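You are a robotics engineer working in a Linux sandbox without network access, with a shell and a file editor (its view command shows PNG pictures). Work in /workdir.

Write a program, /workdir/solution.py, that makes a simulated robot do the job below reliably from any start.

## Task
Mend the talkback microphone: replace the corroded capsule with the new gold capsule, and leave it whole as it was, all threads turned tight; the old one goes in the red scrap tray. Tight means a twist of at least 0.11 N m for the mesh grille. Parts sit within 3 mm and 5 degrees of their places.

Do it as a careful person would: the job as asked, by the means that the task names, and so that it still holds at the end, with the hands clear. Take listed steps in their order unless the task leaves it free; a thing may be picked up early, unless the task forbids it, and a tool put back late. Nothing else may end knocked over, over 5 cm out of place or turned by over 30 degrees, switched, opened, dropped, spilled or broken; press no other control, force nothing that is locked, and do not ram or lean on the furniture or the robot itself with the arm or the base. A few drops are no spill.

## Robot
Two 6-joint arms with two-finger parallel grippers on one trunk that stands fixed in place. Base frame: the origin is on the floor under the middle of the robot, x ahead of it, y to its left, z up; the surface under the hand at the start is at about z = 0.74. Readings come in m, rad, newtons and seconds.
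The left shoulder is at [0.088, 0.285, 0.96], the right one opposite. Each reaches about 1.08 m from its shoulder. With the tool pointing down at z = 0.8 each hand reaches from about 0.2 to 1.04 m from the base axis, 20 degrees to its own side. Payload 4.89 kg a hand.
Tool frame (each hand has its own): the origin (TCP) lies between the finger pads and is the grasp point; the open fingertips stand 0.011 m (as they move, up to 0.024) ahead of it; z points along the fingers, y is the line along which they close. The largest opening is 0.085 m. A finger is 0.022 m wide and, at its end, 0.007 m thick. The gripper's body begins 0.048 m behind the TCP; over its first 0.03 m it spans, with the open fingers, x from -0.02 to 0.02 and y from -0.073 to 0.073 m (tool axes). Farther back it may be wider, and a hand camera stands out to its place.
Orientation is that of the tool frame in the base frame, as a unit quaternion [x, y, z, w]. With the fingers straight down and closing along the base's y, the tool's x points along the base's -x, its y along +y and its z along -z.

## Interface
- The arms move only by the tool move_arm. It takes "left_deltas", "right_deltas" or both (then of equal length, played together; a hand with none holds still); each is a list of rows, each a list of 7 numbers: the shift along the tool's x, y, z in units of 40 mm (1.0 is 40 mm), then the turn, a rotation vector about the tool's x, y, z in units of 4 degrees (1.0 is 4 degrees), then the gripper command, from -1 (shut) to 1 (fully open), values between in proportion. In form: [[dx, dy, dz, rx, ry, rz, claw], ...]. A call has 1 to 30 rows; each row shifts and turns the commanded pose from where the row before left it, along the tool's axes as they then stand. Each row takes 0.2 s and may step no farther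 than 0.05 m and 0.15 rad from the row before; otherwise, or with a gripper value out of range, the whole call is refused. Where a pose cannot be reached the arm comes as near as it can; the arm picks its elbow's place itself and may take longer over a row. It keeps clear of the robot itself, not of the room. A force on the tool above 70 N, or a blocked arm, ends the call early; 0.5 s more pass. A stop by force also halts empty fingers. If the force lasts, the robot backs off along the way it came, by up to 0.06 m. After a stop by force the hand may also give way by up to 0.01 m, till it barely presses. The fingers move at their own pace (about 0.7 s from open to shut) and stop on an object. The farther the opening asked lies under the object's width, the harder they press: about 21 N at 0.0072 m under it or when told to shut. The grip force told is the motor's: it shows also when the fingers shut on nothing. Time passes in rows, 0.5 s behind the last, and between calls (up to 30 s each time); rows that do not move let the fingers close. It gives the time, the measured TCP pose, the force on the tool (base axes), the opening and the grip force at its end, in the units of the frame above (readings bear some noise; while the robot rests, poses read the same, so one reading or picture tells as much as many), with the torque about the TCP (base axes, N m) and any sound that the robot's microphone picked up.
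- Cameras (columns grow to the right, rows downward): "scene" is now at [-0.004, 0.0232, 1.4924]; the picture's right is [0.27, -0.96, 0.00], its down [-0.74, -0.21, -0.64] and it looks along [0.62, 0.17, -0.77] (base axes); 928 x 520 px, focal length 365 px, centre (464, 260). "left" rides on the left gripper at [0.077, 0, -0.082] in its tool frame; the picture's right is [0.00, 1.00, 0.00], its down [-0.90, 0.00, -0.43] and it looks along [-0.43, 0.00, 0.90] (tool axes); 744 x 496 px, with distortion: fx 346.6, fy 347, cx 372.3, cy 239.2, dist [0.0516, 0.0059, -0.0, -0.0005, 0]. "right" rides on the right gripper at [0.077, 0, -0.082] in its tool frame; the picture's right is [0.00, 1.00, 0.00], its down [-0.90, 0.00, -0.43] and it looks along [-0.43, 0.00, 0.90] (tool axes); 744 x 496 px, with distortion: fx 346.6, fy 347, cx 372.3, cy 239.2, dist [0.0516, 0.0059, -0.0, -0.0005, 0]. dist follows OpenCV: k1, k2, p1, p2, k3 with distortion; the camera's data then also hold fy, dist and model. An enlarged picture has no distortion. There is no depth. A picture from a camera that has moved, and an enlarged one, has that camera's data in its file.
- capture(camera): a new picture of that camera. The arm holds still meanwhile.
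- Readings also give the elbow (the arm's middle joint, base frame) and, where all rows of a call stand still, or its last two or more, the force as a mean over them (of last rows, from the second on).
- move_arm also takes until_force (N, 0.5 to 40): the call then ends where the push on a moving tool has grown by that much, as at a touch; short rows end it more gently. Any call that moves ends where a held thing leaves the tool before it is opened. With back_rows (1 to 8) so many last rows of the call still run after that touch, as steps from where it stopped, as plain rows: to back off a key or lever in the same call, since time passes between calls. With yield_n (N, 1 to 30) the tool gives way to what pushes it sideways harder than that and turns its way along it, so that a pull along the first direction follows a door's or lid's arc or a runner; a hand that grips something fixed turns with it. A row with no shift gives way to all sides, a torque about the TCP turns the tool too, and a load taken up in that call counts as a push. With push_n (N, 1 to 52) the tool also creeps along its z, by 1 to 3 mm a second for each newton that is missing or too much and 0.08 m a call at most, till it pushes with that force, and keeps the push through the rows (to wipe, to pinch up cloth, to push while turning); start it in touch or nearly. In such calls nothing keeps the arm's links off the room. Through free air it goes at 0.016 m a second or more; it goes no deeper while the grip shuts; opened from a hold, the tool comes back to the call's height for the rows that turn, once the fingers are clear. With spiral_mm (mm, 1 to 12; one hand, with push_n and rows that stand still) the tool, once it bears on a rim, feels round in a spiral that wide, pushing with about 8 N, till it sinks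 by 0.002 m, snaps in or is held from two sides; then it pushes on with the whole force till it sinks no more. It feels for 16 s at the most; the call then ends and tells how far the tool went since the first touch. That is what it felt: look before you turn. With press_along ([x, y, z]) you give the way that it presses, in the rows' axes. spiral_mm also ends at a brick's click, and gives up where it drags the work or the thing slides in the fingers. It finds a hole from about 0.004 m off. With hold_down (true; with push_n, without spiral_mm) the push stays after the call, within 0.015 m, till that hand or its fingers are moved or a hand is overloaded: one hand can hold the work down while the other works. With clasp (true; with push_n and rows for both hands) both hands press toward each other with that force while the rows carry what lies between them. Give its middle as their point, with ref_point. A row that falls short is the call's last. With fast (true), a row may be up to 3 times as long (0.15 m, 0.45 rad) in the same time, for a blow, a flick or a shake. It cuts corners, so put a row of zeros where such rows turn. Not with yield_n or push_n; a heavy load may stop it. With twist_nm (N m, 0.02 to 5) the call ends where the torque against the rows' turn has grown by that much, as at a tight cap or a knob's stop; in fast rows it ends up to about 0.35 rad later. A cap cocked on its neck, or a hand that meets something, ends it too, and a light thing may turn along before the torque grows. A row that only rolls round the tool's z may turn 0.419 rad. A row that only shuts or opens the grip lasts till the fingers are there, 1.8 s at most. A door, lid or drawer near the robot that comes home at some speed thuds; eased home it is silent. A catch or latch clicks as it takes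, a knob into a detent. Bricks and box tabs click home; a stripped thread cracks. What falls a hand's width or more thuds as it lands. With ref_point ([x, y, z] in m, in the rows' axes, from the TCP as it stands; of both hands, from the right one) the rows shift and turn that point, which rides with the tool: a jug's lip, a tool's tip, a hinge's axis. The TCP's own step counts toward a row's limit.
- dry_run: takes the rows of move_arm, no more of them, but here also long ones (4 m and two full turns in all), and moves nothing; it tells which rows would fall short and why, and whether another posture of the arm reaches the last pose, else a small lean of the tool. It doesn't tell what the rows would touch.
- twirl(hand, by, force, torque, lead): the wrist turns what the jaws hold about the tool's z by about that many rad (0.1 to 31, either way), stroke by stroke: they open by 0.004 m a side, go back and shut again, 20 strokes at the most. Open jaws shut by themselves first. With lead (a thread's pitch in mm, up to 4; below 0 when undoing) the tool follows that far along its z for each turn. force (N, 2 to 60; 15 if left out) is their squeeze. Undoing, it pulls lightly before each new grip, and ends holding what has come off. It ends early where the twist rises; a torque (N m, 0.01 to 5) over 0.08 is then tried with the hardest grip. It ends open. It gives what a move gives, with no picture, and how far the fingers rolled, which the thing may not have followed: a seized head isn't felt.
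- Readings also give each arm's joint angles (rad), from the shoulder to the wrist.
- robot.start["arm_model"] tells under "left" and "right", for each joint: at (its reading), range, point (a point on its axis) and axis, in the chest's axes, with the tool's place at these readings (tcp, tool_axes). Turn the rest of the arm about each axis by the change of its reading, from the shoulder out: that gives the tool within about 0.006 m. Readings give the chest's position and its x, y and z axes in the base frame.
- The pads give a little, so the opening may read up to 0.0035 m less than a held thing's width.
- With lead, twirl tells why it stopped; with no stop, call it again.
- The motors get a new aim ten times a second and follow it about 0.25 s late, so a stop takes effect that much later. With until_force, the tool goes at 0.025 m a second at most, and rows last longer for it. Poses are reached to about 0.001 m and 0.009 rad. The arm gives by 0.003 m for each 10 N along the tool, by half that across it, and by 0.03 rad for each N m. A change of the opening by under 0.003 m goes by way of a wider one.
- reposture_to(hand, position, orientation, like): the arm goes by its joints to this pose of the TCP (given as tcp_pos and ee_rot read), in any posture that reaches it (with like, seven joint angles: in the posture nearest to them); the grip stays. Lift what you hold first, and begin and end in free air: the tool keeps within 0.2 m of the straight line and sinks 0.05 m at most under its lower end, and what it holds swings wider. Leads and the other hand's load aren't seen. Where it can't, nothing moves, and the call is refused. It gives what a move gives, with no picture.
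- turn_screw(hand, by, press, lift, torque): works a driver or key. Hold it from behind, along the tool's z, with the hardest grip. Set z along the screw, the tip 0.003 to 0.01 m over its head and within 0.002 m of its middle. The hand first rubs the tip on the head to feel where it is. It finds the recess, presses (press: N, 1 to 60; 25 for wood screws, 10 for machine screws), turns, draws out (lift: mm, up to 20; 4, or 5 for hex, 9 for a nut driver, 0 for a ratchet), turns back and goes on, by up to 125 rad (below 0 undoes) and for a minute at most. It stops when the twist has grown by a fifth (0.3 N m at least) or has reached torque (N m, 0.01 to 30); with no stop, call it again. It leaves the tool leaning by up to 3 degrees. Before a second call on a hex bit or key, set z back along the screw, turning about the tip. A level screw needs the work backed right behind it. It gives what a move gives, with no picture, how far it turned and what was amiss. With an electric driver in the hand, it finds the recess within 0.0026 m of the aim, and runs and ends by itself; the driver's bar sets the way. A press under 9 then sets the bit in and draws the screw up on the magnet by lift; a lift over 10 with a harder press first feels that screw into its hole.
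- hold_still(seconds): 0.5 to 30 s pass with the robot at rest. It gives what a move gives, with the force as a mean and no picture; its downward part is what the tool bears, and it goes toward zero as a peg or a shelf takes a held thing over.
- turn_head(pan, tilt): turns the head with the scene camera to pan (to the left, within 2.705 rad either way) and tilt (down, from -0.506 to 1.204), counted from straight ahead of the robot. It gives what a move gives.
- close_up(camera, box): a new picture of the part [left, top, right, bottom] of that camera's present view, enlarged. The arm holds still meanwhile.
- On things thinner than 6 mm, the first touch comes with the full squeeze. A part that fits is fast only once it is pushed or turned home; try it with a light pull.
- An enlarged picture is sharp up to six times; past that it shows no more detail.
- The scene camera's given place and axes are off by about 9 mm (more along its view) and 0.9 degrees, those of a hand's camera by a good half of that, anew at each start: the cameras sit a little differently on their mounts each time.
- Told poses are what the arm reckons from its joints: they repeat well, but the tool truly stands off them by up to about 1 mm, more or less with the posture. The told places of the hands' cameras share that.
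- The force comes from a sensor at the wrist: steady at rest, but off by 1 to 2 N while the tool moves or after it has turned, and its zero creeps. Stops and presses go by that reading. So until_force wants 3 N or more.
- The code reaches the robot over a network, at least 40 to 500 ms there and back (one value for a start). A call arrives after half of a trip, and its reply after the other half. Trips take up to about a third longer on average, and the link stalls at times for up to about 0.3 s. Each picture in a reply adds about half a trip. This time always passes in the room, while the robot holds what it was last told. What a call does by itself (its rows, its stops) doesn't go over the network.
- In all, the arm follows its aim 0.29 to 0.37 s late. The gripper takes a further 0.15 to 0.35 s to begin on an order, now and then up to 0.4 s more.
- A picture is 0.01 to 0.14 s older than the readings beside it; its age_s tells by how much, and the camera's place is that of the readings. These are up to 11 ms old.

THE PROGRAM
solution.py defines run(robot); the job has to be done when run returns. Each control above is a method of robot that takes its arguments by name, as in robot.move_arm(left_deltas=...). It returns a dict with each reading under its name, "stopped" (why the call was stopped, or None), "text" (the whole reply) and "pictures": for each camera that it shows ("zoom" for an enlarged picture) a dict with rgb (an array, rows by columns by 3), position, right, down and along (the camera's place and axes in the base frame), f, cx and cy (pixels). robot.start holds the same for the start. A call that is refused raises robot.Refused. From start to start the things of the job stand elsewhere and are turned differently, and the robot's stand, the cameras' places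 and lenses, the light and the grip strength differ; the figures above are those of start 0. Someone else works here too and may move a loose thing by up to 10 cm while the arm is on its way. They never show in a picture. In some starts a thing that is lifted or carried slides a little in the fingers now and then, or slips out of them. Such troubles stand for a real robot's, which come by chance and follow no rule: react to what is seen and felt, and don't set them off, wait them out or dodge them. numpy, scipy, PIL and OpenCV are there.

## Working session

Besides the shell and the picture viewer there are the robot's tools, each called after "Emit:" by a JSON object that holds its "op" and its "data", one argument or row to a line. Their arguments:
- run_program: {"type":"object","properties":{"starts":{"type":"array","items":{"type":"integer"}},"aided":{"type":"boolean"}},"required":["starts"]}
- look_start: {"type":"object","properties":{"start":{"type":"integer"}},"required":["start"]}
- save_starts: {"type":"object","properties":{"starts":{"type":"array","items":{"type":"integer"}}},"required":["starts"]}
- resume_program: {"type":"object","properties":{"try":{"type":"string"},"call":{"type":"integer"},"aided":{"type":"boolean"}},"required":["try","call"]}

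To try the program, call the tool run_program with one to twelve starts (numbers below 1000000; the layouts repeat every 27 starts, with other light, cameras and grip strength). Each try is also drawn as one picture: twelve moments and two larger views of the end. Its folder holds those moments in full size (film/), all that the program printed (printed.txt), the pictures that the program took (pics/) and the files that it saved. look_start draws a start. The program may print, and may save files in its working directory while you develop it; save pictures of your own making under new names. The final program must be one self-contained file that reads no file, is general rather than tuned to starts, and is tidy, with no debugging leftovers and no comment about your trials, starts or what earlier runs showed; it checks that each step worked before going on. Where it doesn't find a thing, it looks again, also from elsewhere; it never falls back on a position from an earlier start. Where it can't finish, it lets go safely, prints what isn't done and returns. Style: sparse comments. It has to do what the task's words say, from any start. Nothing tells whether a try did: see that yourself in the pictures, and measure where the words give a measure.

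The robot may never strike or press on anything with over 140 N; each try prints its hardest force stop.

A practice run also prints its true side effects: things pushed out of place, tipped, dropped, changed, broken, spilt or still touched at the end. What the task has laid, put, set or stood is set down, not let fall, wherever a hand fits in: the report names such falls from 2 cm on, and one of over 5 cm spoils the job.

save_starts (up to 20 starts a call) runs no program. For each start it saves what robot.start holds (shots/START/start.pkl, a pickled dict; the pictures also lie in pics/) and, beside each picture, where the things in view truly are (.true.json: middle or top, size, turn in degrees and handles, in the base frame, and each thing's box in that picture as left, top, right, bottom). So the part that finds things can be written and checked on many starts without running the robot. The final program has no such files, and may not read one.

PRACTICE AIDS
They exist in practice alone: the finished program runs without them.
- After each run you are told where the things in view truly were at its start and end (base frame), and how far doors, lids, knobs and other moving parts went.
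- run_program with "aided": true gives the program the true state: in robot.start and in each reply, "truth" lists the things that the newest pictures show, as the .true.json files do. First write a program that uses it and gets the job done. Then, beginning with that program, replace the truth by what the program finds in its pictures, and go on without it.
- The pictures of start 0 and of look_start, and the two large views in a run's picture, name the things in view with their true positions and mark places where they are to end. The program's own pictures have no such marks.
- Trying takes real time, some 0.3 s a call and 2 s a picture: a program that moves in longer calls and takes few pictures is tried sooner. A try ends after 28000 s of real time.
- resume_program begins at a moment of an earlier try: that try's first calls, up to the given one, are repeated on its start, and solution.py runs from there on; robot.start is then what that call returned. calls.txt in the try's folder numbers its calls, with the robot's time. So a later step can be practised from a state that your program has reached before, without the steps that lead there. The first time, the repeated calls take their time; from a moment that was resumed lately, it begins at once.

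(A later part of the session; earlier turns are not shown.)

View /workdir/v/st1.png

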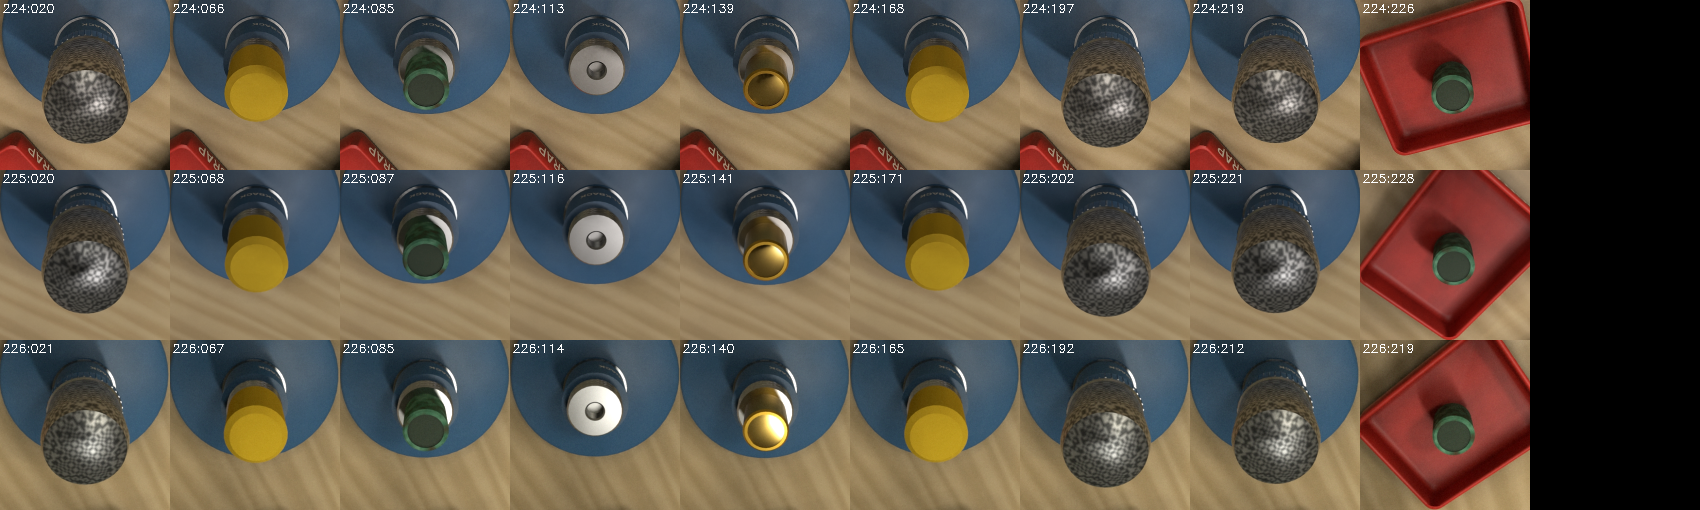

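View /workdir/v/st2.png

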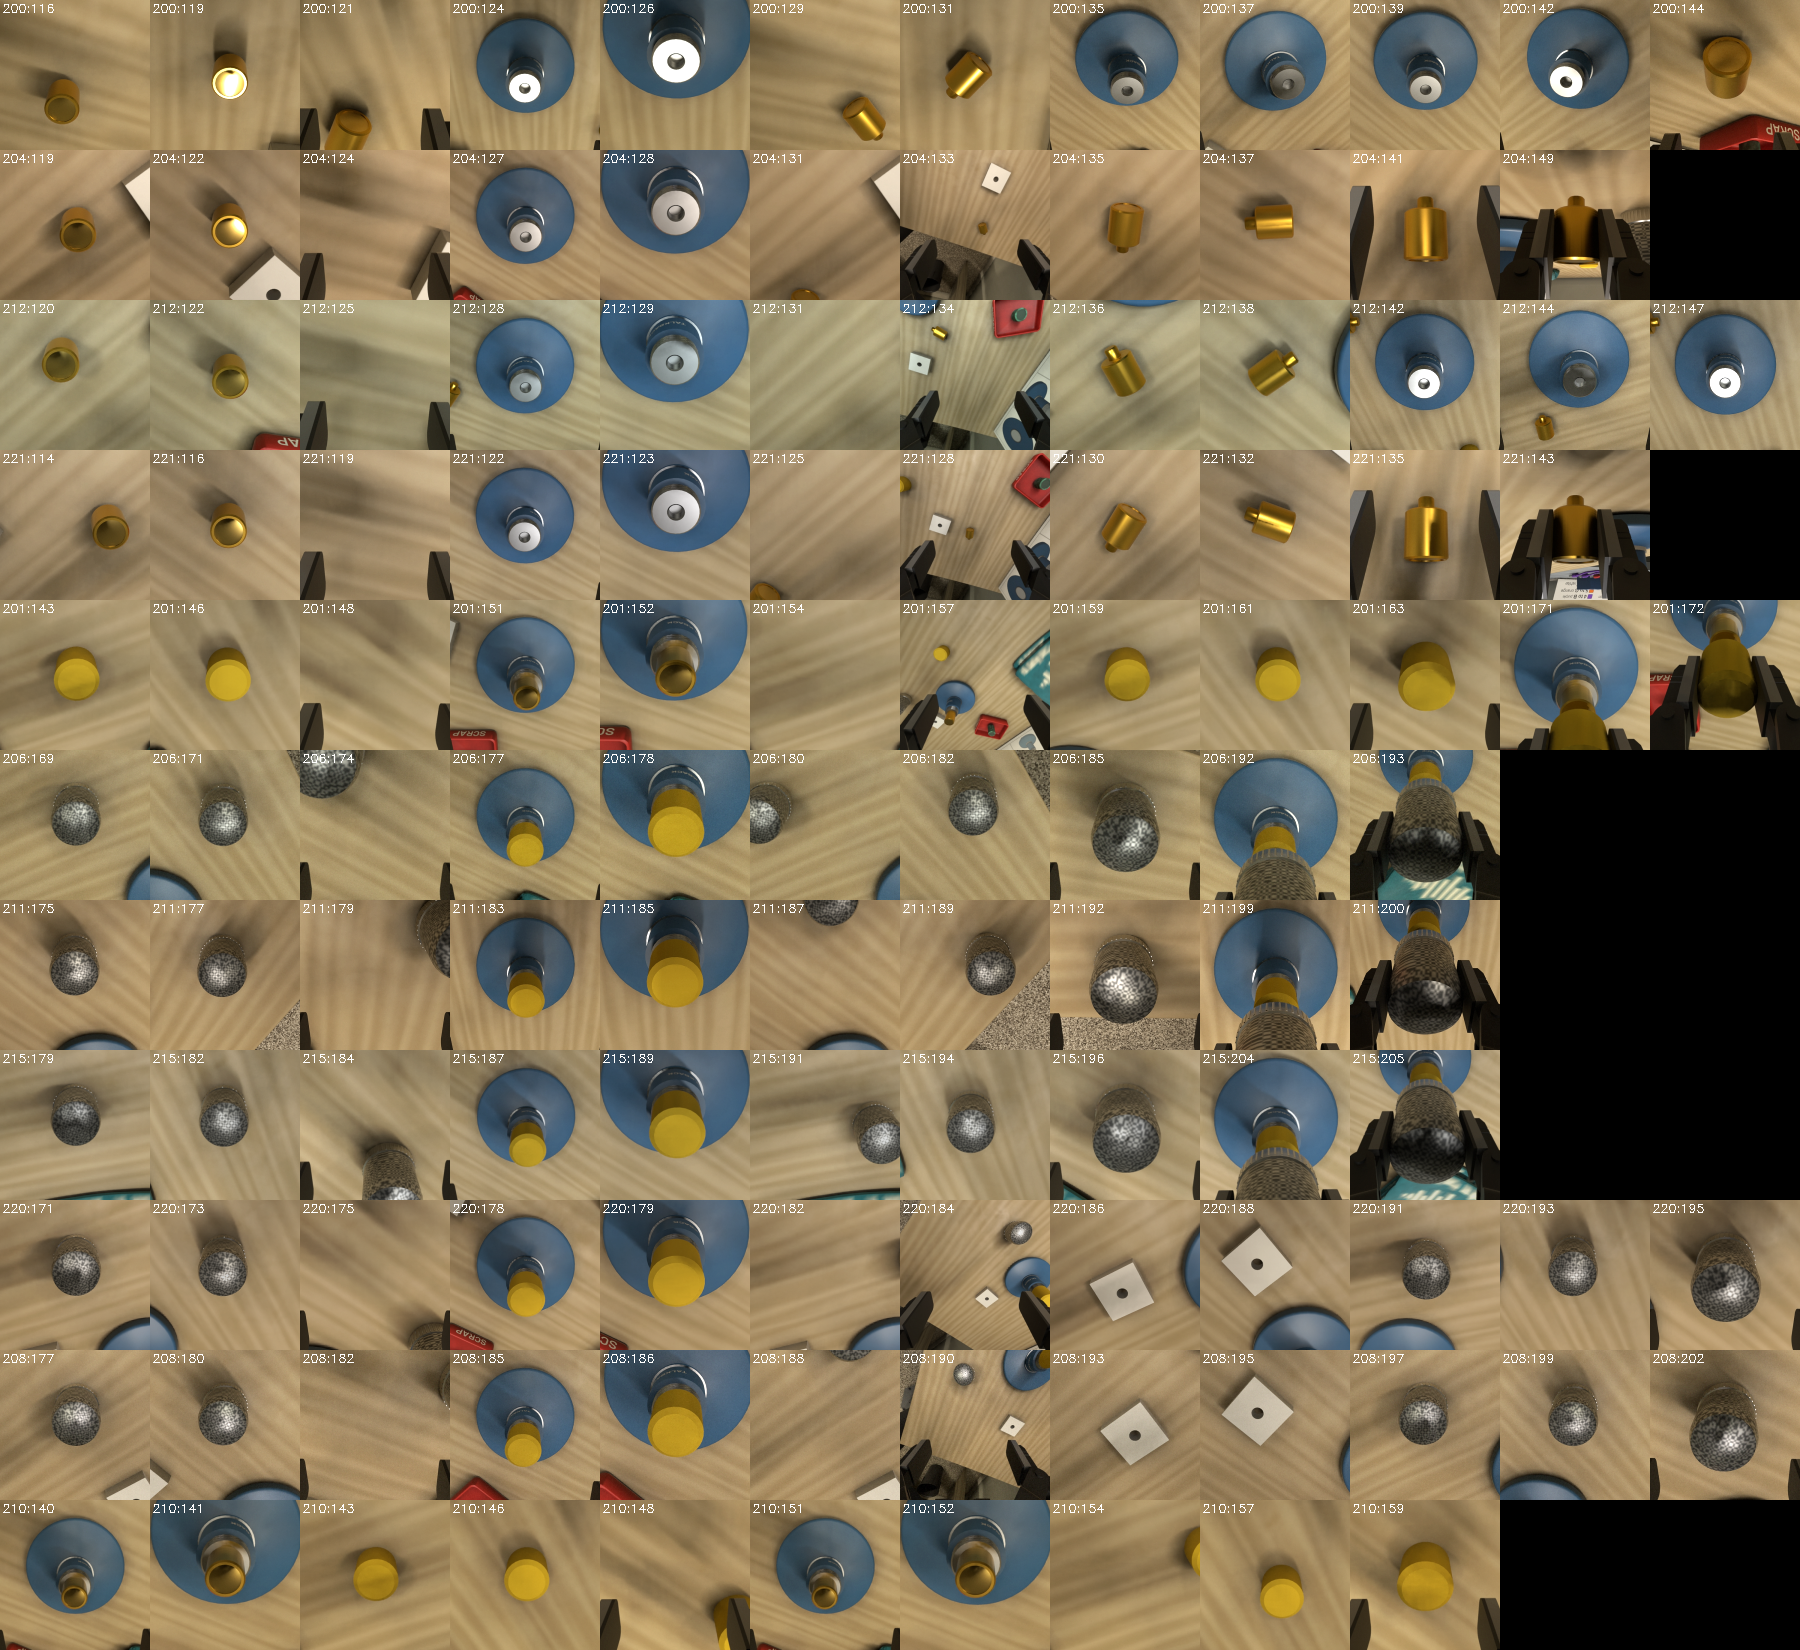

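View /workdir/v/st3.png

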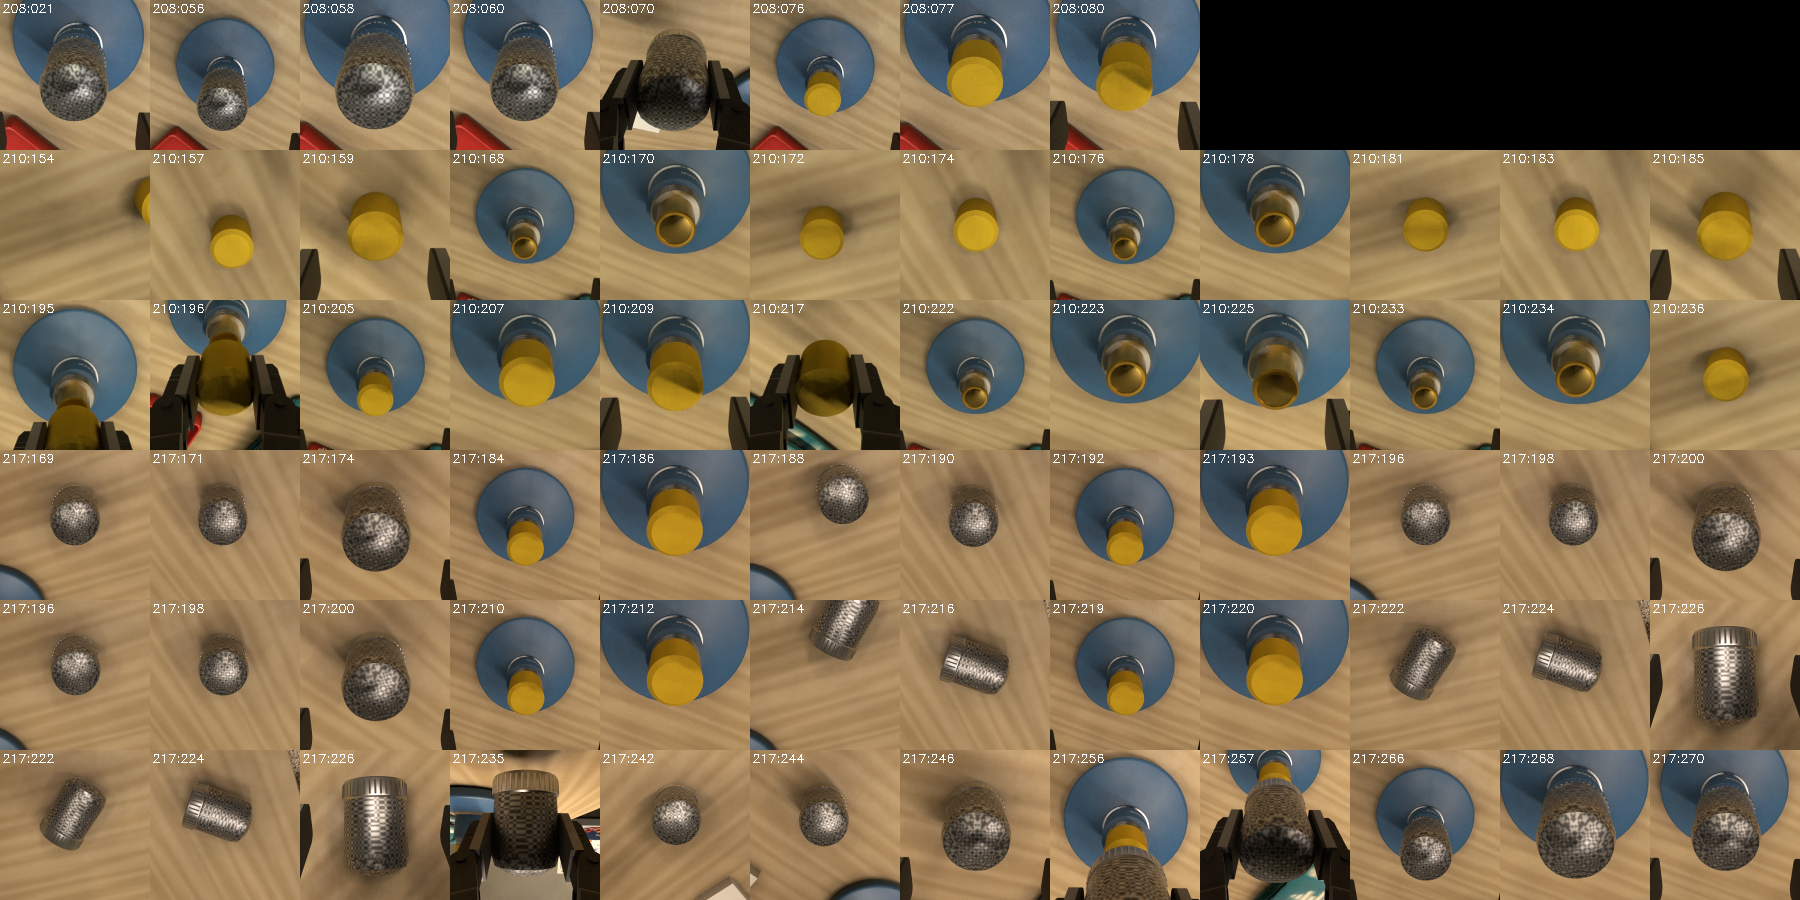

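```bash
cd /workdir && cmp solution.py runs/041_start226/solution.py && cmp solution.py runs/039_start200/solution.py && echo same && cat runs/039_*/printed.txt runs/040_*/printed.txt runs/041_*/printed.txt | sort | uniq -c
```

```text
same
      2 Setback: the foam liner is no longer where it was.
      1 Setback: the foam liner is not in the fingers.
      4 Setback: the gold capsule is no longer where it was.
      5 Setback: the mesh grille is no longer where it was.
      3 Setback: the mesh grille is not in the fingers.
     27 The microphone is mended.
```

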